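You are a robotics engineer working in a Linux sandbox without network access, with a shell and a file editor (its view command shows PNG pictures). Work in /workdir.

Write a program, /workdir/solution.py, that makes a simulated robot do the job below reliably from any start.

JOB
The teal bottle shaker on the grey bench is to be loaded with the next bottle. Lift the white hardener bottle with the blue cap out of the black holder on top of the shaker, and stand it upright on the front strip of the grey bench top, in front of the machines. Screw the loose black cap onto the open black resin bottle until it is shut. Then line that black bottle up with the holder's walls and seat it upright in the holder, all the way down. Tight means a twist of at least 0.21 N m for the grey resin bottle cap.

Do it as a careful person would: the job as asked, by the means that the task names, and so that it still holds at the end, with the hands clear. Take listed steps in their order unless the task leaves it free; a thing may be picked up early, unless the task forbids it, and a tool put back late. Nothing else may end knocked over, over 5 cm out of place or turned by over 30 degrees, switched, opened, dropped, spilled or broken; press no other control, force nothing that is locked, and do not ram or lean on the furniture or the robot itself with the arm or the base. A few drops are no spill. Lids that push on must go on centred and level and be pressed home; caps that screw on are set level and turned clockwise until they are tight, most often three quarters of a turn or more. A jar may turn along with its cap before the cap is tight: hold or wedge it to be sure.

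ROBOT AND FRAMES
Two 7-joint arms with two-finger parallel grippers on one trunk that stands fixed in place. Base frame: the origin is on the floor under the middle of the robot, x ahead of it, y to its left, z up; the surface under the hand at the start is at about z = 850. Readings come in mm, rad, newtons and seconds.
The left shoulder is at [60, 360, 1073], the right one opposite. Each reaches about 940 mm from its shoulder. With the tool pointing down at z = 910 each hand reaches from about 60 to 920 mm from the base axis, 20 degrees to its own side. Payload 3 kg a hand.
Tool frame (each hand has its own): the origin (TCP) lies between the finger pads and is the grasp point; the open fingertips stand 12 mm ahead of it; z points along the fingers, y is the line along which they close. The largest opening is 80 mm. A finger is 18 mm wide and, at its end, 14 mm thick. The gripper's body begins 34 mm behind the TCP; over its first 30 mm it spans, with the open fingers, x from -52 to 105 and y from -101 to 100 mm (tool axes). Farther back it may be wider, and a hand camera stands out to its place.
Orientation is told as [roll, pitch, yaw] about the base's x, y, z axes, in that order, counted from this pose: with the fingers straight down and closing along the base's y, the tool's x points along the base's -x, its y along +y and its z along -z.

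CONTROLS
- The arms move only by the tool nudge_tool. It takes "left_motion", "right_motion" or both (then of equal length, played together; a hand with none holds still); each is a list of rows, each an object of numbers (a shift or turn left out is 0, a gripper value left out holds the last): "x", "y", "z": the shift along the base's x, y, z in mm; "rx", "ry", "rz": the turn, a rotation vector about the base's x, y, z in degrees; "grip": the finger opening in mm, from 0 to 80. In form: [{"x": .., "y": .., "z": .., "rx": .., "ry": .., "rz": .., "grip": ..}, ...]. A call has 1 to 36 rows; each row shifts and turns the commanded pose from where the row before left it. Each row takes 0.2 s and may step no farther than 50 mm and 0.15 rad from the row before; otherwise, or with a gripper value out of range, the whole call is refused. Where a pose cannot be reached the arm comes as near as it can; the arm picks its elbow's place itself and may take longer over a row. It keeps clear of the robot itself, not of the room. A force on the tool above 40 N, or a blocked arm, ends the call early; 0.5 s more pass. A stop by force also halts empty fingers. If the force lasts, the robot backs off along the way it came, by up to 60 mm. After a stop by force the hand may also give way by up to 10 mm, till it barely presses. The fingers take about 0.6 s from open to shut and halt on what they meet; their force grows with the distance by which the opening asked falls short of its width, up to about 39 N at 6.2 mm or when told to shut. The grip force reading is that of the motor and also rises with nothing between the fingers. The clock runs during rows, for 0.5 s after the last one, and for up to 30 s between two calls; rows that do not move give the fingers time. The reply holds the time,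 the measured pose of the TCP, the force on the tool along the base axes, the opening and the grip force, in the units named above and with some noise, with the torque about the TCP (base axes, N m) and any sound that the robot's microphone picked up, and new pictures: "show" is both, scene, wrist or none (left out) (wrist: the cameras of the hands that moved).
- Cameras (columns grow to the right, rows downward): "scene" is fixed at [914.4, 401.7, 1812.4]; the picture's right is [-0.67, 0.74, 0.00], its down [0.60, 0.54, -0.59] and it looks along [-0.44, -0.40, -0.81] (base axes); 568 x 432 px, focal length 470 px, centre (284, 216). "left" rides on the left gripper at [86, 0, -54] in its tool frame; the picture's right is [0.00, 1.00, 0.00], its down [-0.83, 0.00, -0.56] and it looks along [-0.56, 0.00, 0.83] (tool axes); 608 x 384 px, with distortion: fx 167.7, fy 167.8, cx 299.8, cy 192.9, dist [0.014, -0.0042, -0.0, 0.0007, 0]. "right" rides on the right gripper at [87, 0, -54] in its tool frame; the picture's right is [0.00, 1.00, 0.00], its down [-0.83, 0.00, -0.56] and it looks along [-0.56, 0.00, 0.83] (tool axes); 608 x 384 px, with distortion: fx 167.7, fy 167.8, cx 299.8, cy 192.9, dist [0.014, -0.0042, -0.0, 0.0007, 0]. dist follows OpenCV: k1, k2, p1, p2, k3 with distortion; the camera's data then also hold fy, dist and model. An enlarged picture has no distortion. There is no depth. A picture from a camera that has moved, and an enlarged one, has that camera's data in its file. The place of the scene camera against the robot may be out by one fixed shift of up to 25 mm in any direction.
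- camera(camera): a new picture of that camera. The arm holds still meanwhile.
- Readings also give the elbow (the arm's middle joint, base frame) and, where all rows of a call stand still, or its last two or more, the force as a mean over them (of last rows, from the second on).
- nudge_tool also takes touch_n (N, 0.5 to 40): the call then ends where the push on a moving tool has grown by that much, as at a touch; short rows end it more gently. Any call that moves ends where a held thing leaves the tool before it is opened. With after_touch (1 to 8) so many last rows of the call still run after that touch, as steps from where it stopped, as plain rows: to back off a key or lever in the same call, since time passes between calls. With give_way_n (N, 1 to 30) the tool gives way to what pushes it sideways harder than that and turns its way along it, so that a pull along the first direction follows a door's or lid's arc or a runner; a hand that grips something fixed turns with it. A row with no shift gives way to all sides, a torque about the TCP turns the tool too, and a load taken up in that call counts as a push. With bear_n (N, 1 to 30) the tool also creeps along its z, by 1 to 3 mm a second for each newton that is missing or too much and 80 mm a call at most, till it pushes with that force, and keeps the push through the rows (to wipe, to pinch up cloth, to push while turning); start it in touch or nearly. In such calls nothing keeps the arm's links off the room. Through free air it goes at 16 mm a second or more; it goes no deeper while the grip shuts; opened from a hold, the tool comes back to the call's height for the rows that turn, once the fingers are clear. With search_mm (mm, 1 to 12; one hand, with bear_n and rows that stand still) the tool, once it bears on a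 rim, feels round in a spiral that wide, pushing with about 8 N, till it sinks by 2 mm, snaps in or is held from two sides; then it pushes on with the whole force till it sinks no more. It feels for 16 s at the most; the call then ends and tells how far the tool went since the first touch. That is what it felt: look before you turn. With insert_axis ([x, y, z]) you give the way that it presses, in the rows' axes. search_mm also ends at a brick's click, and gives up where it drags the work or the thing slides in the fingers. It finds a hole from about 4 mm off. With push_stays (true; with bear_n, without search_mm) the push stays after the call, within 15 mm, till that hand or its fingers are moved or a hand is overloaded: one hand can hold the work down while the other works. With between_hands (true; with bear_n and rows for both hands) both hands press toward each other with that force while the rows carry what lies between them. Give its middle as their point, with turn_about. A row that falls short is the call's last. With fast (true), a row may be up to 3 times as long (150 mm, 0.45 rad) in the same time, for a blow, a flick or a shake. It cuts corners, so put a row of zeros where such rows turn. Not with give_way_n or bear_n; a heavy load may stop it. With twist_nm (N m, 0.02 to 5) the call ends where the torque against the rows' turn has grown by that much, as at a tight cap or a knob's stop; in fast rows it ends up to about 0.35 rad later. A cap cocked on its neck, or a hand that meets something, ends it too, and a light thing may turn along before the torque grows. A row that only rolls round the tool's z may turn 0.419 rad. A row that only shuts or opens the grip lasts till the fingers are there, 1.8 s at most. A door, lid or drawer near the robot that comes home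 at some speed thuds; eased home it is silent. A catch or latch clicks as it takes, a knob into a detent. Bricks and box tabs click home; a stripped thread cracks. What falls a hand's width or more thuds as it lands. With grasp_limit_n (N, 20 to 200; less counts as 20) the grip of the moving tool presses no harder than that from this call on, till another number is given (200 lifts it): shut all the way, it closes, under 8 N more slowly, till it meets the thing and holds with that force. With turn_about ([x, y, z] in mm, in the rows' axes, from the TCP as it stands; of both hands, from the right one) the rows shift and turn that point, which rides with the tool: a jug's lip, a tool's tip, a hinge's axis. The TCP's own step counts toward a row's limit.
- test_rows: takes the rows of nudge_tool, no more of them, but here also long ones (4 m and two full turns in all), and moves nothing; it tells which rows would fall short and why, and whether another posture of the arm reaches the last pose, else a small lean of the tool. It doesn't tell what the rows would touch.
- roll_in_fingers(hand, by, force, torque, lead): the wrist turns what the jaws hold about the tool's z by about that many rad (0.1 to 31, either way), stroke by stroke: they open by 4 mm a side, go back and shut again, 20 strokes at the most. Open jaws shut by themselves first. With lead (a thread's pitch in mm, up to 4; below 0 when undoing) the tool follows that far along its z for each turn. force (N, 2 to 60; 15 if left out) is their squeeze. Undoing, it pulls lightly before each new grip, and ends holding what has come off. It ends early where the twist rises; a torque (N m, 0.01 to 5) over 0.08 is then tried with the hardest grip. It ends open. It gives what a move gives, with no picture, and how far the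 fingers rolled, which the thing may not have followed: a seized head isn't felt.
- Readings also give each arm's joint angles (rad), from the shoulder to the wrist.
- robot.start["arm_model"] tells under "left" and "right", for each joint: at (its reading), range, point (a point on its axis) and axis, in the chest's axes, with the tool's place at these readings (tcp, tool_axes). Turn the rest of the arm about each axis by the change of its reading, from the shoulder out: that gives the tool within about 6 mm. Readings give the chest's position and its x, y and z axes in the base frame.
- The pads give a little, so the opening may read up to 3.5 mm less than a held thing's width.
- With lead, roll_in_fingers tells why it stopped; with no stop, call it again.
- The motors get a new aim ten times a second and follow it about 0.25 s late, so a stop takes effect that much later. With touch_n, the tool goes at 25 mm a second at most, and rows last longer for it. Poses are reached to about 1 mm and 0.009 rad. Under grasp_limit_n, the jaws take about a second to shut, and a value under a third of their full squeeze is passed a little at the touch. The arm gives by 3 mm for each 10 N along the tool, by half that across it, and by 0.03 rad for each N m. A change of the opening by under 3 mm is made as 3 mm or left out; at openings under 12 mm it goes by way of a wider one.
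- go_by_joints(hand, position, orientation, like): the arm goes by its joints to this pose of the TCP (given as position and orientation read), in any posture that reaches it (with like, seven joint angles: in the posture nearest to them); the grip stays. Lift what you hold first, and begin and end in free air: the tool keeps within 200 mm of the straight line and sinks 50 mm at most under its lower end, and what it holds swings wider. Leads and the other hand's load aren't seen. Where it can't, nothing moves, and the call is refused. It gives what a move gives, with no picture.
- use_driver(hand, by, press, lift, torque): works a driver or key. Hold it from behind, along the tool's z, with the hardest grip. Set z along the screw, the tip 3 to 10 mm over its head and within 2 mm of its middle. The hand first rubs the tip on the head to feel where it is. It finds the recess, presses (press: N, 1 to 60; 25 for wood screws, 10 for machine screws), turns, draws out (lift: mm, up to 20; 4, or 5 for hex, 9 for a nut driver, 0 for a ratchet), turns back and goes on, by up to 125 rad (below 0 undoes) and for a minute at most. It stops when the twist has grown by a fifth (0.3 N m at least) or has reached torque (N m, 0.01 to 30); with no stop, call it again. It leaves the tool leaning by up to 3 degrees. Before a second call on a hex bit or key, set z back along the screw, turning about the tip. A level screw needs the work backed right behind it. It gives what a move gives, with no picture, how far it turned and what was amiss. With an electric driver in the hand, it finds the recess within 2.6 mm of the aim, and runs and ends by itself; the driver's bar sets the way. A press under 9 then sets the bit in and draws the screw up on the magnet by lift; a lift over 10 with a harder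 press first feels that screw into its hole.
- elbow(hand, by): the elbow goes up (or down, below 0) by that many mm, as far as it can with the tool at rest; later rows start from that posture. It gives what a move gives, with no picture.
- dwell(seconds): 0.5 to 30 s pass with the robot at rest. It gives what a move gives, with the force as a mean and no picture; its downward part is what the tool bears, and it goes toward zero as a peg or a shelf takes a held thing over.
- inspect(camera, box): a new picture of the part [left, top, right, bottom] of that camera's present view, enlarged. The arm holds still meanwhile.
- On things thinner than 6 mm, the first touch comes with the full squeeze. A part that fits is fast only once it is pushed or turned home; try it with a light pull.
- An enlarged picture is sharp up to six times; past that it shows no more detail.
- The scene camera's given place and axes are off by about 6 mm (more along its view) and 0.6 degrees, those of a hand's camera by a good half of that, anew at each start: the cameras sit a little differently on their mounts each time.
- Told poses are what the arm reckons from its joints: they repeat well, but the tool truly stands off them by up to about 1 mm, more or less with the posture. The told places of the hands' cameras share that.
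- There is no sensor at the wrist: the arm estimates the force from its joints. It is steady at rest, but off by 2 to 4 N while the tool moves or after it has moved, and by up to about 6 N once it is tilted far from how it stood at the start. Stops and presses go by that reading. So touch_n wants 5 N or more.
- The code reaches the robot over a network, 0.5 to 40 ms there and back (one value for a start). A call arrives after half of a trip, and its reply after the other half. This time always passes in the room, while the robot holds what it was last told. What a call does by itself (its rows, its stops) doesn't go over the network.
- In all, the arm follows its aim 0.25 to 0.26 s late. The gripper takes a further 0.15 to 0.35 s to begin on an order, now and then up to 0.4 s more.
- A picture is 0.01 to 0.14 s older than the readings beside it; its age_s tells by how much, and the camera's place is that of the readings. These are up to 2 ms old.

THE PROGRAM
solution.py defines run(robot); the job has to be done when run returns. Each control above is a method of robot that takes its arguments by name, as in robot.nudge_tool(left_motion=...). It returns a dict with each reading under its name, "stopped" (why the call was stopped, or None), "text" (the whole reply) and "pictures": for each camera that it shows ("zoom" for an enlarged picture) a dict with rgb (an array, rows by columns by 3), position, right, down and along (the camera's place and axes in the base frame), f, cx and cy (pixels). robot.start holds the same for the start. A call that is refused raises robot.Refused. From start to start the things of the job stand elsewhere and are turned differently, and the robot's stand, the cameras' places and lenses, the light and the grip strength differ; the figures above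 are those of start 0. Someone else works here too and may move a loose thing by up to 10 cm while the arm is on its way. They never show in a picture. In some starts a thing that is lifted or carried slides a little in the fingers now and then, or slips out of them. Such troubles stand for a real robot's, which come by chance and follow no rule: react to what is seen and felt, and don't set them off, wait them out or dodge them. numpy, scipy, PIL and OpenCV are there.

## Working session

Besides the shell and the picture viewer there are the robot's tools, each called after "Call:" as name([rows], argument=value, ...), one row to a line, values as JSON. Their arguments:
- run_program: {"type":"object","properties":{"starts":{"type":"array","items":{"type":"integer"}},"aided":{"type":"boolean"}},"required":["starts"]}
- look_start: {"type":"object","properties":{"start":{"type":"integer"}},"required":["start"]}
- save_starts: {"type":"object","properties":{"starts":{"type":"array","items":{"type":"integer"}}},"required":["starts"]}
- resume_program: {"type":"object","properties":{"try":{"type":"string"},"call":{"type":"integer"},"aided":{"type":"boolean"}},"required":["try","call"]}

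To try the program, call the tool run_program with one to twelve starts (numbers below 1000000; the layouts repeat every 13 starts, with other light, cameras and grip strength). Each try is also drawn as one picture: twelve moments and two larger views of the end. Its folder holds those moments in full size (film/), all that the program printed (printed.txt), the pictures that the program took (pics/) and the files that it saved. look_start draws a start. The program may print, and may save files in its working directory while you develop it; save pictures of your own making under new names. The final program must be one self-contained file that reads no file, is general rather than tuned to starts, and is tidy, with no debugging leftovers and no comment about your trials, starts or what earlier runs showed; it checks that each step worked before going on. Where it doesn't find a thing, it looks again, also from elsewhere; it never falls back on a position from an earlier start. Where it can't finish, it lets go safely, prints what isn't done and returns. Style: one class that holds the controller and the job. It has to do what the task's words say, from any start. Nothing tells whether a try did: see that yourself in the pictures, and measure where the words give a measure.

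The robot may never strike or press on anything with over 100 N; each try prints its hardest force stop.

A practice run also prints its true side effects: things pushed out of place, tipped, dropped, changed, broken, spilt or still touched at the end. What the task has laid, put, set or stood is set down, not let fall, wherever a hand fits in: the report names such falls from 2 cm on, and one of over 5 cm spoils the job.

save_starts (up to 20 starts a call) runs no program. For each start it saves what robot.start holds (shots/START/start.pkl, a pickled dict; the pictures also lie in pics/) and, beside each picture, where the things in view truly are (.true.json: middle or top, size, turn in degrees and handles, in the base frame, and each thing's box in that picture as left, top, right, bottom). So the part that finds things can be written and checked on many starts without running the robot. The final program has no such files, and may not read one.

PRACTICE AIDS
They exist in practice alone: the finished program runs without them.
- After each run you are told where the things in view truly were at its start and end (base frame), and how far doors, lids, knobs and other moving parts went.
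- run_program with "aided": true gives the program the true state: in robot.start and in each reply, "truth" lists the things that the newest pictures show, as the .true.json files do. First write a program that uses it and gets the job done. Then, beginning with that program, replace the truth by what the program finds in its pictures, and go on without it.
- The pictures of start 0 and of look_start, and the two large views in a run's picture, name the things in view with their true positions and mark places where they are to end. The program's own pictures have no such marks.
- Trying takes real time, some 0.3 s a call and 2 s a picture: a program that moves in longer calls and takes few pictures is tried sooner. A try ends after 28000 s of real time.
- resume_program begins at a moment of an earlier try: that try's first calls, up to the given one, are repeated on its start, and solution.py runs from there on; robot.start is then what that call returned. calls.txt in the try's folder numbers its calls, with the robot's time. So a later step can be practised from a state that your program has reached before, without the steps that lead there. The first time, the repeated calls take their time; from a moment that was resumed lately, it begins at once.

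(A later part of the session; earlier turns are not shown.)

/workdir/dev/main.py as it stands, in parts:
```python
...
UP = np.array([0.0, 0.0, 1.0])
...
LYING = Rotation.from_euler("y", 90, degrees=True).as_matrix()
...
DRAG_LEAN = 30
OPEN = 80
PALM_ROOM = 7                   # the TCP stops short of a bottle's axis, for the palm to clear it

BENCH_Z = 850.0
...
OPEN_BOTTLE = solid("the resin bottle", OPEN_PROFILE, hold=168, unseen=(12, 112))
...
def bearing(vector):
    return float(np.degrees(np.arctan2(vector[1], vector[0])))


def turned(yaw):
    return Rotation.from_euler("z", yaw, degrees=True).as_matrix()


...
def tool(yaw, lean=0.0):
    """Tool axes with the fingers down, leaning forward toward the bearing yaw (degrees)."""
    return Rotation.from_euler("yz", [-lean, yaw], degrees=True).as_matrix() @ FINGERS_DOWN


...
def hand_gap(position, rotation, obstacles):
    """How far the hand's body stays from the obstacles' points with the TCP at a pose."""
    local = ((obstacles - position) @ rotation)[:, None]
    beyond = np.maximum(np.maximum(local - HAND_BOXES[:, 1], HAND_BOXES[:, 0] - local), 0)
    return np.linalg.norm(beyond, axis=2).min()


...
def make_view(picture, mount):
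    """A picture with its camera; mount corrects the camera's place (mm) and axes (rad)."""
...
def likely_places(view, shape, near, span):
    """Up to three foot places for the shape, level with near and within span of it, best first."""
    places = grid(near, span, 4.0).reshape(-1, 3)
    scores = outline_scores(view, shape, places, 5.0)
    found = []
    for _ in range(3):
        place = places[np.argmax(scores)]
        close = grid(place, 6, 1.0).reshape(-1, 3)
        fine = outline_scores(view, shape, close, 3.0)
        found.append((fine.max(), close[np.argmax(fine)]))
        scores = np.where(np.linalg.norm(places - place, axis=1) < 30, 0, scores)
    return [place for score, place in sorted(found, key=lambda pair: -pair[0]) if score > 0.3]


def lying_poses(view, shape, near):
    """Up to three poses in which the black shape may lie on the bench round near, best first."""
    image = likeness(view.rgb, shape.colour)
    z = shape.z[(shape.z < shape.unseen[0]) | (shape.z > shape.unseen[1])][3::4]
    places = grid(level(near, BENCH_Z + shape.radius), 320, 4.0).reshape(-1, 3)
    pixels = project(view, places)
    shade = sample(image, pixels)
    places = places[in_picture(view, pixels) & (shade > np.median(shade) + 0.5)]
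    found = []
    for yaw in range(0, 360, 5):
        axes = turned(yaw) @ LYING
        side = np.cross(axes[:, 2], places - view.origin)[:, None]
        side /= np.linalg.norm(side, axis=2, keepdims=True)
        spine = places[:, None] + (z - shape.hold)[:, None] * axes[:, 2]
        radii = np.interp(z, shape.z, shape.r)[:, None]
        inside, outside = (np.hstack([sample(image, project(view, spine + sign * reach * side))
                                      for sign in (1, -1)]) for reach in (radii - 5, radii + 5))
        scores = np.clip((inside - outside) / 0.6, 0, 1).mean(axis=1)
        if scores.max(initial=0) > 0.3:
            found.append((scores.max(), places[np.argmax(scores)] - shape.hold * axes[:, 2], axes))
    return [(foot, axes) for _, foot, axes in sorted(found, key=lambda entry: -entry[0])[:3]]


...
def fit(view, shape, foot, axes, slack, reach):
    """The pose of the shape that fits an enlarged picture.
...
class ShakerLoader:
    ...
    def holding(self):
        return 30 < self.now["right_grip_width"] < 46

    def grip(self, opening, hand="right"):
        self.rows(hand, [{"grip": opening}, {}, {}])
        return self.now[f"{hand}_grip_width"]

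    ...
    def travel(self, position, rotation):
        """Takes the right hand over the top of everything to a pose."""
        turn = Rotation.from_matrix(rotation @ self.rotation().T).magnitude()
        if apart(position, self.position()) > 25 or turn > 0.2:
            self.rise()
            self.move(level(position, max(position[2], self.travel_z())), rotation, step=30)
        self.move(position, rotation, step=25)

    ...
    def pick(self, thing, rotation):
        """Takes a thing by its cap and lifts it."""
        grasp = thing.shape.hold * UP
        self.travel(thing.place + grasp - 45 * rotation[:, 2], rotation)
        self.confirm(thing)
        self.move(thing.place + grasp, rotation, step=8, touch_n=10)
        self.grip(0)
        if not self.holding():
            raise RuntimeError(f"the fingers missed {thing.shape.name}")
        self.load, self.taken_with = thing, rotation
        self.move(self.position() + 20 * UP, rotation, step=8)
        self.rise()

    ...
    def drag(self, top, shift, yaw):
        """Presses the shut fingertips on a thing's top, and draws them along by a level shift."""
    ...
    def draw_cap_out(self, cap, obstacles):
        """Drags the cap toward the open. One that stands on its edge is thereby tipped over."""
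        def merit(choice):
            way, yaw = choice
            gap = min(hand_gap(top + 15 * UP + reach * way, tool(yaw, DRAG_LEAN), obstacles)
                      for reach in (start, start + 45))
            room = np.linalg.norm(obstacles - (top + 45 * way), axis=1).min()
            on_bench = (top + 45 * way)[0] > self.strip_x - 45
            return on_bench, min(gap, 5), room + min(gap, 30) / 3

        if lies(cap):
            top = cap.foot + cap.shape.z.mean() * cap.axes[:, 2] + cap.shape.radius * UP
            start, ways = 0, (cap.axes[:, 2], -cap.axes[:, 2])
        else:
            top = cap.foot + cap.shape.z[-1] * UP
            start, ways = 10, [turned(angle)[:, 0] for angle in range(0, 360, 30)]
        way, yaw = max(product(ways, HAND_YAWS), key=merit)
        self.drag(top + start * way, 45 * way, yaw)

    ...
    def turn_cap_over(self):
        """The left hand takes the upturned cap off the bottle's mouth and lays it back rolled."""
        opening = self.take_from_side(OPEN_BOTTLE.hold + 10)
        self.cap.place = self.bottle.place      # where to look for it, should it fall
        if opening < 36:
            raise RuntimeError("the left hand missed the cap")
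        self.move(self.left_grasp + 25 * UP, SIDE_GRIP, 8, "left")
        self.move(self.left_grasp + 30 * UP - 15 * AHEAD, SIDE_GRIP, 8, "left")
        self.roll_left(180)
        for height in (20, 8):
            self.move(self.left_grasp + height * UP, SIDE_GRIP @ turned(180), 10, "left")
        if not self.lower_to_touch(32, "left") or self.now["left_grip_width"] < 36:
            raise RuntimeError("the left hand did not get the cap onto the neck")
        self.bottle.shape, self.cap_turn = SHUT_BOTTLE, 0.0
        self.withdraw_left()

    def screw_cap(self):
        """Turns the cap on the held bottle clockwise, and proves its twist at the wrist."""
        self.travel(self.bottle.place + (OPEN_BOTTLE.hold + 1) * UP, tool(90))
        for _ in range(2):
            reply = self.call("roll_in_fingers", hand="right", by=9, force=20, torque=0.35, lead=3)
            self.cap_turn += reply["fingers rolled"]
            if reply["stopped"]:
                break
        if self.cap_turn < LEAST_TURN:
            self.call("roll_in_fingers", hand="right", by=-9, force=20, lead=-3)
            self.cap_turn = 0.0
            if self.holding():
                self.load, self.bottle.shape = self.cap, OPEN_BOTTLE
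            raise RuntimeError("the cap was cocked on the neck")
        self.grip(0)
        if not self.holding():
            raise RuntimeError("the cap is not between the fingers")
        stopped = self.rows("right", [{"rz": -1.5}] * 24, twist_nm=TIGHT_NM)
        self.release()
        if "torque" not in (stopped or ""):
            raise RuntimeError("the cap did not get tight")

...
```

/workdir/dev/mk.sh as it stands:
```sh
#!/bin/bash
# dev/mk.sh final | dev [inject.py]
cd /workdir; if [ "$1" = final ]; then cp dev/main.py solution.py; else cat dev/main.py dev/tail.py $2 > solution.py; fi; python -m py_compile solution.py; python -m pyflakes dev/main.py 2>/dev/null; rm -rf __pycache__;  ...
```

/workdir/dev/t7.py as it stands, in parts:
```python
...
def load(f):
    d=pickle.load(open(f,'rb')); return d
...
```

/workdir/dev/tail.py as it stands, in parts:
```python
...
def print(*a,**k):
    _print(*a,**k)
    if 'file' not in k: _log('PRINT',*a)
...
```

```bash
cd /workdir && python - <<'E'
import re
p='dev/main.py'; s=open(p).read()
def rep(a,b):
    global s
    assert s.count(a)==1,(s.count(a),a)
    s=s.replace(a,b)
rep('''    found = []
    for yaw in range(0, 360, 5):
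        axes = turned(yaw) @ LYING
        side = np.cross''','''    turns = [turned(yaw) @ LYING for yaw in range(0, 360, 5)]
    scores, found = np.zeros((len(turns), len(places))), []
    for row, axes in zip(scores, turns):
        side = np.cross''')
rep('''        scores = np.clip((inside - outside) / 0.6, 0, 1).mean(axis=1)
        if scores.max(initial=0) > 0.3:
            found.append((scores.max(), places[np.argmax(scores)] - shape.hold * axes[:, 2], axes))
    return [(foot, axes) for _, foot, axes in sorted(found, key=lambda entry: -entry[0])[:3]]
''','''        row[:] = np.clip((inside - outside) / 0.6, 0, 1).mean(axis=1)
    while len(found) < 3 and scores.max(initial=0) > 0.3:
        turn, index = np.unravel_index(np.argmax(scores), scores.shape)
        found.append((places[index] - shape.hold * turns[turn][:, 2], turns[turn]))
        scores[:, np.linalg.norm(places - places[index], axis=1) < 40] = 0
    return found
''')
rep('''            gap = min(hand_gap(top + 15 * UP + reach * way, tool(yaw, DRAG_LEAN), obstacles)
                      for reach in (start, start + 45))
''','''            gap = min(hand_gap(top + 10 * UP + reach * way, tool(yaw, DRAG_LEAN), obstacles)
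                      for reach in (0, 45))
''')
rep('''            start, ways = 0, (cap.axes[:, 2], -cap.axes[:, 2])
''','''            ways = cap.axes[:, 2], -cap.axes[:, 2]
''')
rep('''            start, ways = 10, [turned(angle)[:, 0] for angle in range(0, 360, 30)]
''','''            ways = [turned(angle)[:, 0] for angle in range(0, 360, 30)]
''')
rep("self.drag(top + start * way, 45 * way, yaw)","self.drag(top, 45 * way, yaw)")
rep('''OPEN = 80
''','''OPEN = 80
ROUND_CAP = 35.5                # the least opening on a cap; the bare neck is narrower
''')
rep("if opening < 36:","if opening < ROUND_CAP:")
rep('''self.now["left_grip_width"] < 36:''','''self.now["left_grip_width"] < ROUND_CAP:''')
rep('''        self.travel(self.bottle.place + (OPEN_BOTTLE.hold + 1) * UP, tool(90))
        for _ in range(2):
''','''        self.travel(self.bottle.place + (OPEN_BOTTLE.hold + 1) * UP, tool(90))
        if self.grip(0) < ROUND_CAP:
            self.bottle.shape, self.cap.place = OPEN_BOTTLE, self.bottle.place
            raise RuntimeError("there is no cap on the neck")
        for _ in range(2):
''')
rep('''        self.grip(0)
        if not self.holding():
            raise RuntimeError("the cap is not between the fingers")
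''','''        if self.grip(0) < ROUND_CAP:
            raise RuntimeError("the cap is not between the fingers")
''')
open(p,'w').write(s)
E
dev/mk.sh dev dev/inj_cap.py
python - <<'E'
import sys,pickle,glob,time; sys.path.insert(0,'/workdir/dev')
import numpy as np, main as M
np.set_printoptions(precision=0,suppress=True)
m=np.array([-2.9,-0.9,3.5,*np.radians([0.05,-0.39,0.04])])
for n in (3,9,15):
    d=pickle.load(open(f'/workdir/runs/029_start339/f{n:03d}.pkl','rb'))
    v=M.make_view(d['wide'],m); t=time.time()
    print(n,[(f+16*a[:,2],round(M.bearing(a[:,2]))) for f,a in M.lying_poses(v,M.BLACK_CAP,np.array([617,-251,850.]))],round(time.time()-t,1),d['truth']['centre'])
E
```

```text
1089 solution.py
3 [(array([ 801., -343.,  870.]), 0), (array([685.,  65., 870.]), 70), (array([ 585., -215.,  870.]), -60)] 0.4 [583.0, -208.0, 870.0]
9 [(array([ 801., -347.,  870.]), 0), (array([749.,  13., 870.]), 25), (array([ 577., -207.,  870.]), 125)] 0.5 [583.0, -208.0, 870.0]
15 [(array([ 585., -207.,  870.]), 40), (array([ 297., -379.,  870.]), 80), (array([621.,  69., 870.]), 90)] 0.7 [583.0, -208.0, 870.0]
```

```bash
cd /workdir && python - <<'E'
import sys,pickle,glob,time; sys.path.insert(0,'/workdir/dev')
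import numpy as np, main as M
np.set_printoptions(precision=0,suppress=True)
m=np.array([-2.9,-0.9,3.5,*np.radians([0.05,-0.39,0.04])])
for n,pl in ((1,(585,-215)),(7,(577,-207)),(12,(585,-207))):
    d=pickle.load(open(f'/workdir/runs/029_start339/f{n:03d}.pkl','rb'))
    v=M.make_view(d['pic'],m); t=time.time()
    for yaw in range(-60,300,30):
        a=M.turned(yaw)@M.LYING; foot=np.array([*pl,870.])-16*a[:,2]
        s=M.fit(v,M.BLACK_CAP,foot,a,(0.3,10,10,0.15,0.005,0),8)
        print(n,yaw,'->',round(M.bearing(s.axes[:,2])),s.foot+10*s.axes[:,2],round(s.support,2),end=' | ')
    print(round(time.time()-t,1))
E
```

```text
1 -60 -> -50 [ 583. -208.  870.] 1.0 | 1 -30 -> -50 [ 583. -208.  870.] 1.0 | 1 0 -> 23 [ 581. -213.  870.] 0.2 | 1 30 -> 51 [ 584. -215.  870.] 0.41 | 1 60 -> 52 [ 584. -215.  870.] 0.43 | 1 90 -> 96 [ 585. -212.  870.] 0.25 | 1 120 -> 130 [ 583. -208.  870.] 1.0 | 1 150 -> 140 [ 589. -214.  870.] 0.14 | 1 180 -> -144 [ 589. -209.  870.] 0.37 | 1 210 -> -141 [ 589. -210.  870.] 0.39 | 1 240 -> -128 [ 583. -215.  870.] 0.41 | 1 270 -> -99 [ 583. -209.  870.] 0.23 | 1.7
7 -60 -> -64 [ 575. -206.  870.] 0.1 | 7 -30 -> -41 [ 581. -207.  870.] 0.34 | 7 0 -> 5 [ 574. -203.  870.] 0.12 | 7 30 -> 36 [ 573. -205.  870.] 0.28 | 7 60 -> 37 [ 573. -205.  870.] 0.27 | 7 90 -> 89 [ 582. -212.  870.] 0.14 | 7 120 -> 120 [ 581. -212.  870.] 0.37 | 7 150 -> 140 [ 582. -208.  870.] 0.28 | 7 180 -> 178 [ 581. -208.  870.] 0.17 | 7 210 -> -140 [ 580. -199.  870.] 0.32 | 7 240 -> -140 [ 580. -199.  870.] 0.32 | 7 270 -> -88 [ 581. -205.  870.] 0.13 | 1.8
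12 -60 -> -50 [ 583. -208.  870.] 1.0 | 12 -30 -> -50 [ 583. -208.  870.] 1.0 | 12 0 -> -50 [ 583. -208.  870.] 1.0 | 12 30 -> 53 [ 578. -210.  870.] 0.22 | 12 60 -> 78 [ 583. -207.  870.] 0.4 | 12 90 -> 103 [ 584. -210.  870.] 0.37 | 12 120 -> 130 [ 583. -208.  870.] 1.0 | 12 150 -> 130 [ 583. -208.  870.] 1.0 | 12 180 -> 163 [ 589. -208.  870.] 0.26 | 12 210 -> -133 [ 588. -206.  870.] 0.4 | 12 240 -> -102 [ 583. -209.  870.] 0.42 | 12 270 -> -102 [ 583. -209.  870.] 0.45 | 1.8
```

Call:
resume_program(try="022_start339", call=79, aided=true)

```text
start 339: the program ran to its end; ended at 271 s after 103 calls; force stops 0; side effects: none; picture: runs/031_start339/film.png
truly, at the start (base frame, mm): hardener bottle middle [840.0, -190.0, 1020.0], turned 90.0 degrees; resin bench front edge top [610.0, 360.0, 850.0], turned -90.0 degrees; grey resin bottle middle [631.0, -104.0, 934.0], turned 169.0 degrees; ultrasonic cleaner lid middle [854.0, 130.0, 1005.0], turned to -0.0 degrees (shut 0.0, open 95.0); curing chamber door middle [762.0, 466.0, 1044.0], turned to 0.0 degrees (shut 0.0, open 110.0); hardener bottle cap middle [840.0, -190.0, 1087.0], turned 90.0 degrees; ultrasonic cleaner power switch middle [773.0, 200.0, 902.0], turned to -7.0 degrees (shut -7.0, open 7.0); ultrasonic cleaner clean button middle [774.0, 155.0, 898.0], slid to -0.0 (shut 0.0, open 3.0); sooty hot end middle [620.0, 150.0, 873.0], turned -90.0 degrees; grey resin bottle cap middle [600.0, -250.0, 860.0], turned 90.0 degrees; sooty hot end middle [620.0, 80.0, 873.0], turned -90.0 degrees; washed resin castle middle [610.0, 410.0, 882.0], turned -90.0 degrees; bottle shaker mix button middle [745.0, -175.0, 898.0], slid to -0.0 (shut 0.0, open 3.0); bottle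 shaker power switch middle [745.0, -135.0, 902.0], turned to -7.0 degrees (shut -7.0, open 7.0)
truly, at the end (base frame, mm): hardener bottle middle [613.0, 239.0, 924.0], turned 125.0 degrees; resin bench front edge top [610.0, 360.0, 850.0], turned -90.0 degrees; grey resin bottle middle [631.0, -102.0, 934.0], turned 167.0 degrees; bottle shaker holder well top [840.0, -190.0, 946.0], turned -90.0 degrees; hardener bottle cap middle [613.0, 239.0, 991.0], turned 125.0 degrees; grey resin bottle cap middle [631.0, -102.0, 1012.0], turned 100.0 degrees; sooty hot end middle [620.0, 150.0, 873.0], turned -90.0 degrees; sooty hot end middle [620.0, 80.0, 873.0], turned -90.0 degrees; ultrasonic cleaner lid middle [854.0, 130.0, 1005.0], turned to -0.0 degrees (shut 0.0, open 95.0); ultrasonic cleaner clean button middle [774.0, 155.0, 898.0], slid to -0.0 (shut 0.0, open 3.0); ultrasonic cleaner power switch middle [773.0, 200.0, 902.0], turned to -7.0 degrees (shut -7.0, open 7.0)
truly, parts that move: ultrasonic cleaner lid turns from 0 (shut) to 95 (open) degrees: -0 at the start, -0 to -0 on the way, -0 at the end; curing chamber door turns from 0 (shut) to 110 (open) degrees: 0 at the start, 0 to 0 on the way, 0 at the end; ultrasonic cleaner power switch turns from -7 (shut) to 7 (open) degrees: -7 at the start, -7 to -7 on the way, -7 at the end; ultrasonic cleaner clean button slides from 0 (shut) to 3 (open) mm: -0 at the start, -0 to -0 on the way, -0 at the end; bottle shaker mix button slides from 0 (shut) to 3 (open) mm: -0 at the start, -0 to -0 on the way, -0 at the end; bottle shaker power switch turns from -7 (shut) to 7 (open) degrees: -7 at the start, -7 to -7 on the way, -7 at the end; bottle shaker holder slides from -8 (shut) to 8 (open) mm: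 -0 at the start, -0 to -0 on the way, -0 at the end; vacuum pot power switch turns from -7 (shut) to 7 (open) degrees: -7 at the start, -7 to -7 on the way, -7 at the end
The shaker is loaded.
```

Call:
resume_program(try="022_start345", call=78, aided=true)

```text
start 345: the program ran to its end; ended at 197 s after 58 calls; force stops 0; side effects: none; picture: runs/032_start345/film.png
truly, at the start (base frame, mm): hardener bottle middle [740.0, -190.0, 1020.0], turned 90.0 degrees; resin bench front edge top [510.0, 360.0, 850.0], turned -90.0 degrees; grey resin bottle middle [533.0, -105.0, 934.0], turned -131.0 degrees; hardener bottle cap middle [740.0, -190.0, 1087.0], turned 90.0 degrees; ultrasonic cleaner lid middle [754.0, 130.0, 1005.0], turned to -0.0 degrees (shut 0.0, open 95.0); sooty hot end middle [520.0, 150.0, 873.0], turned -90.0 degrees; ultrasonic cleaner power switch middle [674.0, 200.0, 902.0], turned to -7.0 degrees (shut -7.0, open 7.0); ultrasonic cleaner clean button middle [674.0, 155.0, 898.0], slid to -0.0 (shut 0.0, open 3.0); sooty hot end middle [520.0, 80.0, 873.0], turned -90.0 degrees; curing chamber door middle [662.0, 466.0, 1044.0], turned to 0.0 degrees (shut 0.0, open 110.0); bottle shaker holder middle [740.0, -190.0, 960.0], slid to -0.0 (shut -8.0, open 8.0); washed resin castle middle [510.0, 410.0, 882.0], turned -90.0 degrees; stirring stick middle [646.0, -460.0, 920.0], turned 90.0 degrees; bottle shaker mix button middle [645.0, -175.0, 898.0], slid to -0.0 (shut 0.0, open 3.0); bottle shaker plug middle [690.0, -345.0, 882.0], turned 90.0 degrees; bottle shaker power switch middle [645.0, -135.0, 902.0], turned to -7.0 degrees (shut -7.0, open 7.0)
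truly, at the end (base frame, mm): hardener bottle middle [510.0, 238.0, 924.0], turned 129.0 degrees; resin bench front edge top [510.0, 360.0, 850.0], turned -90.0 degrees; grey resin bottle middle [532.0, -107.0, 934.0], turned -133.0 degrees; bottle shaker holder well top [740.0, -190.0, 946.0], turned -90.0 degrees; hardener bottle cap middle [510.0, 238.0, 991.0], turned 129.0 degrees; grey resin bottle cap middle [532.0, -107.0, 1011.0], turned -171.0 degrees; sooty hot end middle [520.0, 150.0, 873.0], turned -90.0 degrees; ultrasonic cleaner lid middle [754.0, 130.0, 1005.0], turned to -0.0 degrees (shut 0.0, open 95.0); sooty hot end middle [520.0, 80.0, 873.0], turned -90.0 degrees; ultrasonic cleaner power switch middle [674.0, 200.0, 902.0], turned to -7.0 degrees (shut -7.0, open 7.0); ultrasonic cleaner clean button middle [674.0, 155.0, 898.0], slid to -0.0 (shut 0.0, open 3.0); curing chamber door middle [662.0, 466.0, 1044.0], turned to 0.0 degrees (shut 0.0, open 110.0); washed resin rabbit middle [514.0, 510.0, 882.0], turned -90.0 degrees; washed resin castle middle [510.0, 410.0, 882.0], turned -90.0 degrees
truly, parts that move: ultrasonic cleaner lid turns from 0 (shut) to 95 (open) degrees: -0 at the start, -0 to -0 on the way, -0 at the end; ultrasonic cleaner power switch turns from -7 (shut) to 7 (open) degrees: -7 at the start, -7 to -7 on the way, -7 at the end; ultrasonic cleaner clean button slides from 0 (shut) to 3 (open) mm: -0 at the start, -0 to -0 on the way, -0 at the end; curing chamber door turns from 0 (shut) to 110 (open) degrees: 0 at the start, 0 to 0 on the way, 0 at the end; bottle shaker holder slides from -8 (shut) to 8 (open) mm: -0 at the start, -0 to -0 on the way, -0 at the end; bottle shaker mix button slides from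 0 (shut) to 3 (open) mm: -0 at the start, -0 to -0 on the way, -0 at the end; bottle shaker power switch turns from -7 (shut) to 7 (open) degrees: -7 at the start, -7 to -7 on the way, -7 at the end; vacuum pot power switch turns from -7 (shut) to 7 (open) degrees: -7 at the start, -7 to -7 on the way, -7 at the end
The shaker is loaded.
```

```bash
cd /workdir && cat > dev/show.sh <<'E'
#!/bin/bash
# compact view of a run's log
grep -vE ' fit.*(in_hand|sup 0\.[0-2])' /workdir/runs/$1/log.txt | grep -vE '^\[[0-9]+ [0-9]+s\] R >(travel|grip|release|lower)' | sed -E "s/shut_bottle>//; s/the force on the tool changed.*/touch/; s/grey resin //; s/d0 \[[^]]*\] //" | cut -c1-${2:-150}
E
chmod +x dev/show.sh; for r in $(ls runs | tail -2); do echo == $r; dev/show.sh $r | grep -v 'locate resin'; done
```

```text
== 031_start339
[11 102s] fit5 pick_cap>find>locate black cap [ 576.8 -200.6  870.1] tilt 90.0 sup 1.00 err [ 4.  -4.9  6.1] ttilt 90
[20 118s] nudge_tool pick_cap>draw_cap_out>drag>lower_to_touch [ 583.6 -208.7  904.4] w 0.0 ['stopped in row 11 (right hand): touch
[21 118s] R  [ 583.6 -208.7  904.4] [ -0. -30.  40.] 0.0 [-2.7, -0.9, 1.3]
[21 122s] NOW bottle cap [ 600. -224.  860.] was [ 583. -207.  870.] tilt 180
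[22 122s] R  [ 612.1 -243.1  901.1] [ -0. -30.  40.] 0.0 [-3.5, 0.0, -1.1]
[28 130s] fit7 pick_cap>find>locate black cap [ 600.1 -223.8  850.3] tilt 0.7 sup 1.00 err [-0.   0.1  0.3] ttilt 180
[35 136s] fit9 pick_cap>pick>confirm>locate black cap [ 599.3 -224.3  851.2] tilt 0.2 sup 1.00 err [-0.7 -0.2  1.2] ttilt 180
[45 156s] nudge_tool put_down>lower_onto>lower_to_touch [ 630.8 -103.1 1034.5] w 38.9 ['stopped in row 32 (right hand): touch
[63 179s] NOW bottle cap [ 631. -105. 1052.] was [ 630. -105. 1028.] tilt 180
[64 180s] NOW bottle cap [ 616. -103. 1057.] was [ 631. -105. 1052.] tilt 180
[66 185s] NOW bottle cap [ 631. -105. 1048.] was [ 616. -102. 1058.] tilt 0
[67 186s] NOW bottle cap [ 631. -105. 1036.] was [ 631. -105. 1048.] tilt 1
[68 188s] NOW bottle cap [ 631. -105. 1028.] was [ 631. -105. 1036.] tilt 1
[68 188s] nudge_tool turn_cap_over>lower_to_touch [ 630.9 -254.8 1185.1] w 79.9 ['stopped in row 5 (left hand): touch
[88 246s] roll_in_fingers screw_cap [ 630.8 -102.5 1016.6] w 60.1 ['fingers rolled: 4.363', 'strokes: 4', 'stopped: the twist at the wrist rose to the
[90 248s] nudge_tool screw_cap [ 630.9 -102.7 1016.6] w 39.1 ['stopped in row 3 (right hand): the torque grew by the amount asked; the commanded pose 
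[103 271s] fit23 unload_hardener>hardener_on_strip>find>locate hardener [614.3 240.4 850.3] tilt 0.7 sup 1.00 err [0.1 0.3 0.3] ttilt 0
[103 271s] PRINT The shaker is loaded.
== 032_start345
[1 92s] nudge_tool clear_hands>release>grip [ 499.  -249.4 1055.6] w 79.8 ['heard: thud']
[7 98s] fit1 pick_cap>find>locate black cap [ 498.6 -249.5  850.5] tilt 0.3 sup 1.00 err [-0.5  0.5  0.5] ttilt 0
[14 104s] fit3 pick_cap>pick>confirm>locate black cap [ 498.4 -249.7  850.1] tilt 0.0 sup 1.00 err [-0.6  0.3  0.1] ttilt 0
[34 132s] fit6 set_cap_on_neck resin bottle [ 532.  -106.6  850. ] tilt 0.0 sup 0.82 err [-0.1  0.5  0. ] ttilt 0
[39 138s] nudge_tool set_cap_on_neck>lower_to_touch [ 532.3 -106.7 1019.9] w 39.0 ['stopped in row 11 (right hand): touch
[43 169s] roll_in_fingers screw_cap [ 532.2 -106.8 1016.3] w 60.3 ['fingers rolled: 4.625', 'strokes: 4', 'stopped: the twist at the wrist rose to the
[45 174s] nudge_tool screw_cap [ 532.  -107.  1016.2] w 39.0 ['stopped in row 6 (right hand): the torque grew by the amount asked; the commanded pose 
[58 197s] fit8 unload_hardener>hardener_on_strip>find>locate hardener [509.5 238.9 849.8] tilt 0.3 sup 1.00 err [-0.9  0.4 -0.2] ttilt 0
[58 197s] PRINT The shaker is loaded.
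```

Call:
resume_program(try="020_start329", call=79, aided=true)

```text
start 329: the program ran to its end; ended at 228 s after 76 calls; force stops 0; side effects: none; picture: runs/033_start329/film.png
truly, at the start (base frame, mm): hardener bottle middle [790.0, -190.0, 1020.0], turned 90.0 degrees; resin bench front edge top [560.0, 360.0, 850.0], turned -90.0 degrees; grey resin bottle middle [564.0, -86.0, 934.0], turned -156.0 degrees; hardener bottle cap middle [790.0, -190.0, 1087.0], turned 90.0 degrees; sooty hot end middle [570.0, 150.0, 873.0], turned -90.0 degrees; grey resin bottle cap middle [550.0, -250.0, 860.0], turned 90.0 degrees; ultrasonic cleaner lid middle [804.0, 130.0, 1005.0], turned to -0.0 degrees (shut 0.0, open 95.0); sooty hot end middle [570.0, 80.0, 873.0], turned -90.0 degrees; stirring stick middle [696.0, -460.0, 920.0], turned 90.0 degrees; ultrasonic cleaner power switch middle [724.0, 200.0, 902.0], turned to -7.0 degrees (shut -7.0, open 7.0); ultrasonic cleaner clean button middle [724.0, 155.0, 898.0], slid to -0.0 (shut 0.0, open 3.0); bottle shaker mix button middle [695.0, -175.0, 898.0], slid to -0.0 (shut 0.0, open 3.0); bottle shaker holder middle [790.0, -190.0, 960.0], slid to -0.0 (shut -8.0, open 8.0); bottle shaker plug middle [740.0, -345.0, 882.0], turned 90.0 degrees; stirrer pot middle [680.0, -460.0, 890.0], turned 90.0 degrees; mixing cup middle [570.0, -530.0, 893.0], turned -110.0 degrees
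truly, at the end (base frame, mm): hardener bottle middle [560.0, 235.0, 924.0], turned 126.0 degrees; resin bench front edge top [560.0, 360.0, 850.0], turned -90.0 degrees; grey resin bottle middle [564.0, -84.0, 934.0], turned -157.0 degrees; hardener bottle cap middle [560.0, 235.0, 991.0], turned 126.0 degrees; grey resin bottle cap middle [564.0, -84.0, 1012.0], turned -166.0 degrees; sooty hot end middle [570.0, 150.0, 873.0], turned -90.0 degrees; sooty hot end middle [570.0, 80.0, 873.0], turned -90.0 degrees; ultrasonic cleaner lid middle [804.0, 130.0, 1005.0], turned to -0.0 degrees (shut 0.0, open 95.0); ultrasonic cleaner clean button middle [724.0, 155.0, 898.0], slid to -0.0 (shut 0.0, open 3.0); ultrasonic cleaner power switch middle [724.0, 200.0, 902.0], turned to -7.0 degrees (shut -7.0, open 7.0); curing chamber door middle [712.0, 466.0, 1044.0], turned to 0.0 degrees (shut 0.0, open 110.0); washed resin rabbit middle [564.0, 510.0, 882.0], turned -90.0 degrees
truly, parts that move: ultrasonic cleaner lid turns from 0 (shut) to 95 (open) degrees: -0 at the start, -0 to -0 on the way, -0 at the end; ultrasonic cleaner power switch turns from -7 (shut) to 7 (open) degrees: -7 at the start, -7 to -7 on the way, -7 at the end; ultrasonic cleaner clean button slides from 0 (shut) to 3 (open) mm: -0 at the start, -0 to -0 on the way, -0 at the end; bottle shaker mix button slides from 0 (shut) to 3 (open) mm: -0 at the start, -0 to -0 on the way, -0 at the end; bottle shaker holder slides from -8 (shut) to 8 (open) mm: -0 at the start, -0 to 0.5 on the way, 0.5 at the end; bottle shaker power switch turns from -7 (shut) to 7 (open) degrees: -7 at the start, -7 to -7 on the way, -7 at the end; vacuum pot power switch turns from -7 (shut) to 7 (open) degrees: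 -7 at the start, -7 to -7 on the way, -7 at the end; curing chamber door turns from 0 (shut) to 110 (open) degrees: 0 at the start, 0 to 0 on the way, 0 at the end
The shaker is loaded.
```

Call:
resume_program(try="020_start334", call=79, aided=true)

```text
start 334: the program ran to its end; ended at 207 s after 77 calls; force stops 5, the hardest at 68 N; side effects: none; picture: runs/034_start334/film.png
truly, at the start (base frame, mm): hardener bottle middle [740.0, -190.0, 1020.0], turned 90.0 degrees; resin bench front edge top [510.0, 360.0, 850.0], turned -90.0 degrees; grey resin bottle middle [514.0, -119.0, 934.0], turned 30.0 degrees; hardener bottle cap middle [740.0, -190.0, 1087.0], turned 90.0 degrees; stirring stick middle [646.0, -460.0, 920.0], turned 90.0 degrees; ultrasonic cleaner lid middle [754.0, 130.0, 1005.0], turned to -0.0 degrees (shut 0.0, open 95.0); stirrer pot middle [630.0, -460.0, 890.0], turned 90.0 degrees; bottle shaker plug middle [690.0, -345.0, 882.0], turned 90.0 degrees; mixing cup middle [520.0, -530.0, 893.0], turned -110.0 degrees; vacuum pot power switch middle [725.0, -495.0, 905.0], turned to -7.0 degrees (shut -7.0, open 7.0); sooty hot end middle [520.0, 80.0, 873.0], turned -90.0 degrees; ultrasonic cleaner clean button middle [674.0, 155.0, 898.0], slid to -0.0 (shut 0.0, open 3.0); bottle shaker holder middle [740.0, -190.0, 960.0], slid to -0.0 (shut -8.0, open 8.0); vacuum pot lid middle [838.0, -590.0, 1074.0], turned to -0.0 degrees (shut 0.0, open 100.0); sooty hot end middle [520.0, 150.0, 873.0], turned -90.0 degrees; ultrasonic cleaner power switch middle [674.0, 200.0, 902.0], turned to -7.0 degrees (shut -7.0, open 7.0)
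truly, at the end (base frame, mm): hardener bottle middle [510.0, 237.0, 924.0], turned 129.0 degrees; resin bench front edge top [510.0, 360.0, 850.0], turned -90.0 degrees; grey resin bottle middle [513.0, -119.0, 934.0], turned 31.0 degrees; bottle shaker holder middle [740.0, -190.0, 960.0], slid to 0.0 (shut -8.0, open 8.0); bottle shaker power switch middle [645.0, -135.0, 902.0], turned to -7.0 degrees (shut -7.0, open 7.0); bottle shaker mix button middle [645.0, -175.0, 898.0], slid to -0.0 (shut 0.0, open 3.0); grey resin bottle cap middle [596.0, -95.0, 860.0], turned 99.0 degrees; ultrasonic cleaner lid middle [754.0, 130.0, 1005.0], turned to -0.0 degrees (shut 0.0, open 95.0); bottle shaker middle [740.0, -190.0, 892.0], turned -90.0 degrees; sooty hot end middle [520.0, 80.0, 873.0], turned -90.0 degrees; ultrasonic cleaner clean button middle [674.0, 155.0, 898.0], slid to -0.0 (shut 0.0, open 3.0); hardener bottle cap middle [510.0, 237.0, 991.0], turned 129.0 degrees; bottle shaker plug middle [690.0, -345.0, 882.0], turned 90.0 degrees; sooty hot end middle [520.0, 150.0, 873.0], turned -90.0 degrees; ultrasonic cleaner power switch middle [674.0, 200.0, 902.0], turned to -7.0 degrees (shut -7.0, open 7.0); curing chamber door middle [662.0, 466.0, 1044.0], turned to 0.0 degrees (shut 0.0, open 110.0)
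truly, parts that move: ultrasonic cleaner lid turns from 0 (shut) to 95 (open) degrees: -0 at the start, -0 to -0 on the way, -0 at the end; vacuum pot power switch turns from -7 (shut) to 7 (open) degrees: -7 at the start, -7 to -7 on the way, -7 at the end; ultrasonic cleaner clean button slides from 0 (shut) to 3 (open) mm: -0 at the start, -0 to -0 on the way, -0 at the end; bottle shaker holder slides from -8 (shut) to 8 (open) mm: -0 at the start, -0 to -0 on the way, 0 at the end; vacuum pot lid turns from 0 (shut) to 100 (open) degrees: -0 at the start, -0 to -0 on the way, -0 at the end; ultrasonic cleaner power switch turns from -7 (shut) to 7 (open) degrees: -7 at the start, -7 to -7 on the way, -7 at the end; bottle shaker mix button slides from 0 (shut) to 3 (open) mm: -0 at the start, -0 to -0 on the way, -0 at the end; vacuum pot valve turns from 0 (shut) to 90 (open) degrees: 0 at the start, 0 to 0 on the way, 0 at the end
Could not screw the cap onto the resin bottle: the right hand was stopped: stopped in row 10 (right hand): the force on the tool passed its limit at 54 N (the readings are from after the stop); the commanded pose is now the measured one
Could not screw the cap onto the resin bottle: the right hand was stopped: stopped in row 11 (right hand): the force on the tool passed its limit at 66 N (the readings are from after the stop); the commanded pose is now the measured one
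Could not screw the cap onto the resin bottle: the right hand was stopped: stopped in row 11 (right hand): the force on the tool passed its limit at 65 N (the readings are from after the stop); the commanded pose is now the measured one
Could not screw the cap onto the resin bottle: the right hand was stopped: stopped in row 11 (right hand): the force on the tool passed its limit at 68 N (the readings are from after the stop); the commanded pose is now the measured one
Could not screw the cap onto the resin bottle: the right hand was stopped: stopped in row 11 (right hand): the force on the tool passed its limit at 66 N (the readings are from after the stop); the commanded pose is now the measured one
Not done: screw the cap onto the resin bottle; seat the resin bottle in the holder; see that the hardener still stands on the strip
```

Call:
resume_program(try="020_start330", call=79, aided=true)

```text
start 330: the program ran to its end; ended at 225 s after 79 calls; force stops 0; side effects: none; picture: runs/035_start330/film.png
truly, at the start (base frame, mm): hardener bottle middle [792.0, -234.0, 1020.0], turned -165.0 degrees; resin bench front edge top [560.0, 310.0, 850.0], turned -90.0 degrees; grey resin bottle middle [554.0, -168.0, 934.0], turned 165.0 degrees; bottle shaker holder well top [790.0, -240.0, 946.0], turned -90.0 degrees; hardener bottle cap middle [792.0, -234.0, 1087.0], turned -165.0 degrees; grey resin bottle cap middle [550.0, -300.0, 860.0], turned 90.0 degrees; stirring stick middle [697.0, -510.0, 920.0], turned 90.0 degrees; ultrasonic cleaner lid middle [804.0, 80.0, 1005.0], turned to -0.0 degrees (shut 0.0, open 95.0); mixing cup middle [570.0, -580.0, 893.0], turned -110.0 degrees; sooty hot end middle [570.0, 100.0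, 873.0], turned -90.0 degrees; stirrer pot middle [680.0, -510.0, 890.0], turned 90.0 degrees; bottle shaker mix button middle [695.0, -225.0, 898.0], slid to -0.0 (shut 0.0, open 3.0); sooty hot end middle [570.0, 30.0, 873.0], turned -90.0 degrees; bottle shaker plug middle [740.0, -395.0, 882.0], turned 90.0 degrees; bottle shaker holder middle [790.0, -240.0, 960.0], slid to -0.0 (shut -8.0, open 8.0); ultrasonic cleaner power switch middle [723.0, 150.0, 902.0], turned to -7.0 degrees (shut -7.0, open 7.0)
truly, at the end (base frame, mm): hardener bottle middle [562.0, 189.0, 924.0], turned -127.0 degrees; resin bench front edge top [560.0, 310.0, 850.0], turned -90.0 degrees; grey resin bottle middle [554.0, -167.0, 934.0], turned 163.0 degrees; bottle shaker holder well top [790.0, -240.0, 946.0], turned -90.0 degrees; hardener bottle cap middle [562.0, 189.0, 991.0], turned -127.0 degrees; grey resin bottle cap middle [554.0, -167.0, 1012.0], turned -147.0 degrees; sooty hot end middle [570.0, 100.0, 873.0], turned -90.0 degrees; ultrasonic cleaner lid middle [804.0, 80.0, 1005.0], turned to -0.0 degrees (shut 0.0, open 95.0); sooty hot end middle [570.0, 30.0, 873.0], turned -90.0 degrees; ultrasonic cleaner power switch middle [723.0, 150.0, 902.0], turned to -7.0 degrees (shut -7.0, open 7.0); ultrasonic cleaner clean button middle [724.0, 105.0, 898.0], slid to -0.0 (shut 0.0, open 3.0); curing chamber door middle [712.0, 416.0, 1044.0], turned to 0.0 degrees (shut 0.0, open 110.0); washed resin castle middle [560.0, 360.0, 882.0], turned -90.0 degrees
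truly, parts that move: ultrasonic cleaner lid turns from 0 (shut) to 95 (open) degrees: -0 at the start, -0 to -0 on the way, -0 at the end; bottle shaker mix button slides from 0 (shut) to 3 (open) mm: -0 at the start, -0 to -0 on the way, -0 at the end; bottle shaker holder slides from -8 (shut) to 8 (open) mm: -0 at the start, -0 to -0 on the way, -0 at the end; ultrasonic cleaner power switch turns from -7 (shut) to 7 (open) degrees: -7 at the start, -7 to -7 on the way, -7 at the end; bottle shaker power switch turns from -7 (shut) to 7 (open) degrees: -7 at the start, -7 to -7 on the way, -7 at the end; vacuum pot power switch turns from -7 (shut) to 7 (open) degrees: -7 at the start, -7 to -7 on the way, -7 at the end; ultrasonic cleaner clean button slides from 0 (shut) to 3 (open) mm: -0 at the start, -0 to -0 on the way, -0 at the end; curing chamber door turns from 0 (shut) to 110 (open) degrees: 0 at the start, 0 to 0 on the way, 0 at the end
Could not screw the cap onto the resin bottle: the right hand was stopped: stopped in row 4 (right hand): the force on the tool changed by as much as was asked; the commanded pose now lies on the row's line, as far along as the tool got
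The shaker is loaded.
```

Call:
resume_program(try="021_start329", call=79, aided=true)

```text
start 329: the program ran to its end; ended at 275 s after 102 calls; force stops 0; side effects: none; picture: runs/036_start329/film.png
truly, at the start (base frame, mm): hardener bottle middle [790.0, -190.0, 1020.0], turned 90.0 degrees; resin bench front edge top [560.0, 360.0, 850.0], turned -90.0 degrees; grey resin bottle middle [564.0, -86.0, 934.0], turned -156.0 degrees; hardener bottle cap middle [790.0, -190.0, 1087.0], turned 90.0 degrees; sooty hot end middle [570.0, 150.0, 873.0], turned -90.0 degrees; grey resin bottle cap middle [550.0, -250.0, 860.0], turned 90.0 degrees; ultrasonic cleaner lid middle [804.0, 130.0, 1005.0], turned to -0.0 degrees (shut 0.0, open 95.0); sooty hot end middle [570.0, 80.0, 873.0], turned -90.0 degrees; stirring stick middle [696.0, -460.0, 920.0], turned 90.0 degrees; ultrasonic cleaner power switch middle [724.0, 200.0, 902.0], turned to -7.0 degrees (shut -7.0, open 7.0); ultrasonic cleaner clean button middle [724.0, 155.0, 898.0], slid to -0.0 (shut 0.0, open 3.0); bottle shaker mix button middle [695.0, -175.0, 898.0], slid to -0.0 (shut 0.0, open 3.0); bottle shaker holder middle [790.0, -190.0, 960.0], slid to -0.0 (shut -8.0, open 8.0); bottle shaker plug middle [740.0, -345.0, 882.0], turned 90.0 degrees; stirrer pot middle [680.0, -460.0, 890.0], turned 90.0 degrees; mixing cup middle [570.0, -530.0, 893.0], turned -110.0 degrees
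truly, at the end (base frame, mm): hardener bottle middle [560.0, 239.0, 924.0], turned 127.0 degrees; resin bench front edge top [560.0, 360.0, 850.0], turned -90.0 degrees; grey resin bottle middle [564.0, -84.0, 934.0], turned -157.0 degrees; hardener bottle cap middle [560.0, 239.0, 991.0], turned 127.0 degrees; grey resin bottle cap middle [564.0, -84.0, 1012.0], turned 131.0 degrees; sooty hot end middle [570.0, 150.0, 873.0], turned -90.0 degrees; sooty hot end middle [570.0, 80.0, 873.0], turned -90.0 degrees; ultrasonic cleaner lid middle [804.0, 130.0, 1005.0], turned to -0.0 degrees (shut 0.0, open 95.0); ultrasonic cleaner clean button middle [724.0, 155.0, 898.0], slid to -0.0 (shut 0.0, open 3.0); ultrasonic cleaner power switch middle [724.0, 200.0, 902.0], turned to -7.0 degrees (shut -7.0, open 7.0); curing chamber door middle [712.0, 466.0, 1044.0], turned to 0.0 degrees (shut 0.0, open 110.0); washed resin rabbit middle [564.0, 510.0, 882.0], turned -90.0 degrees
truly, parts that move: ultrasonic cleaner lid turns from 0 (shut) to 95 (open) degrees: -0 at the start, -0 to -0 on the way, -0 at the end; ultrasonic cleaner power switch turns from -7 (shut) to 7 (open) degrees: -7 at the start, -7 to -7 on the way, -7 at the end; ultrasonic cleaner clean button slides from 0 (shut) to 3 (open) mm: -0 at the start, -0 to -0 on the way, -0 at the end; bottle shaker mix button slides from 0 (shut) to 3 (open) mm: -0 at the start, -0 to -0 on the way, -0 at the end; bottle shaker holder slides from -8 (shut) to 8 (open) mm: -0 at the start, -0.1 to -0 on the way, -0.1 at the end; bottle shaker power switch turns from -7 (shut) to 7 (open) degrees: -7 at the start, -7 to -7 on the way, -7 at the end; vacuum pot power switch turns from -7 (shut) to 7 (open) degrees: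 -7 at the start, -7 to -7 on the way, -7 at the end; curing chamber door turns from 0 (shut) to 110 (open) degrees: 0 at the start, 0 to 0 on the way, 0 at the end
The shaker is loaded.
```

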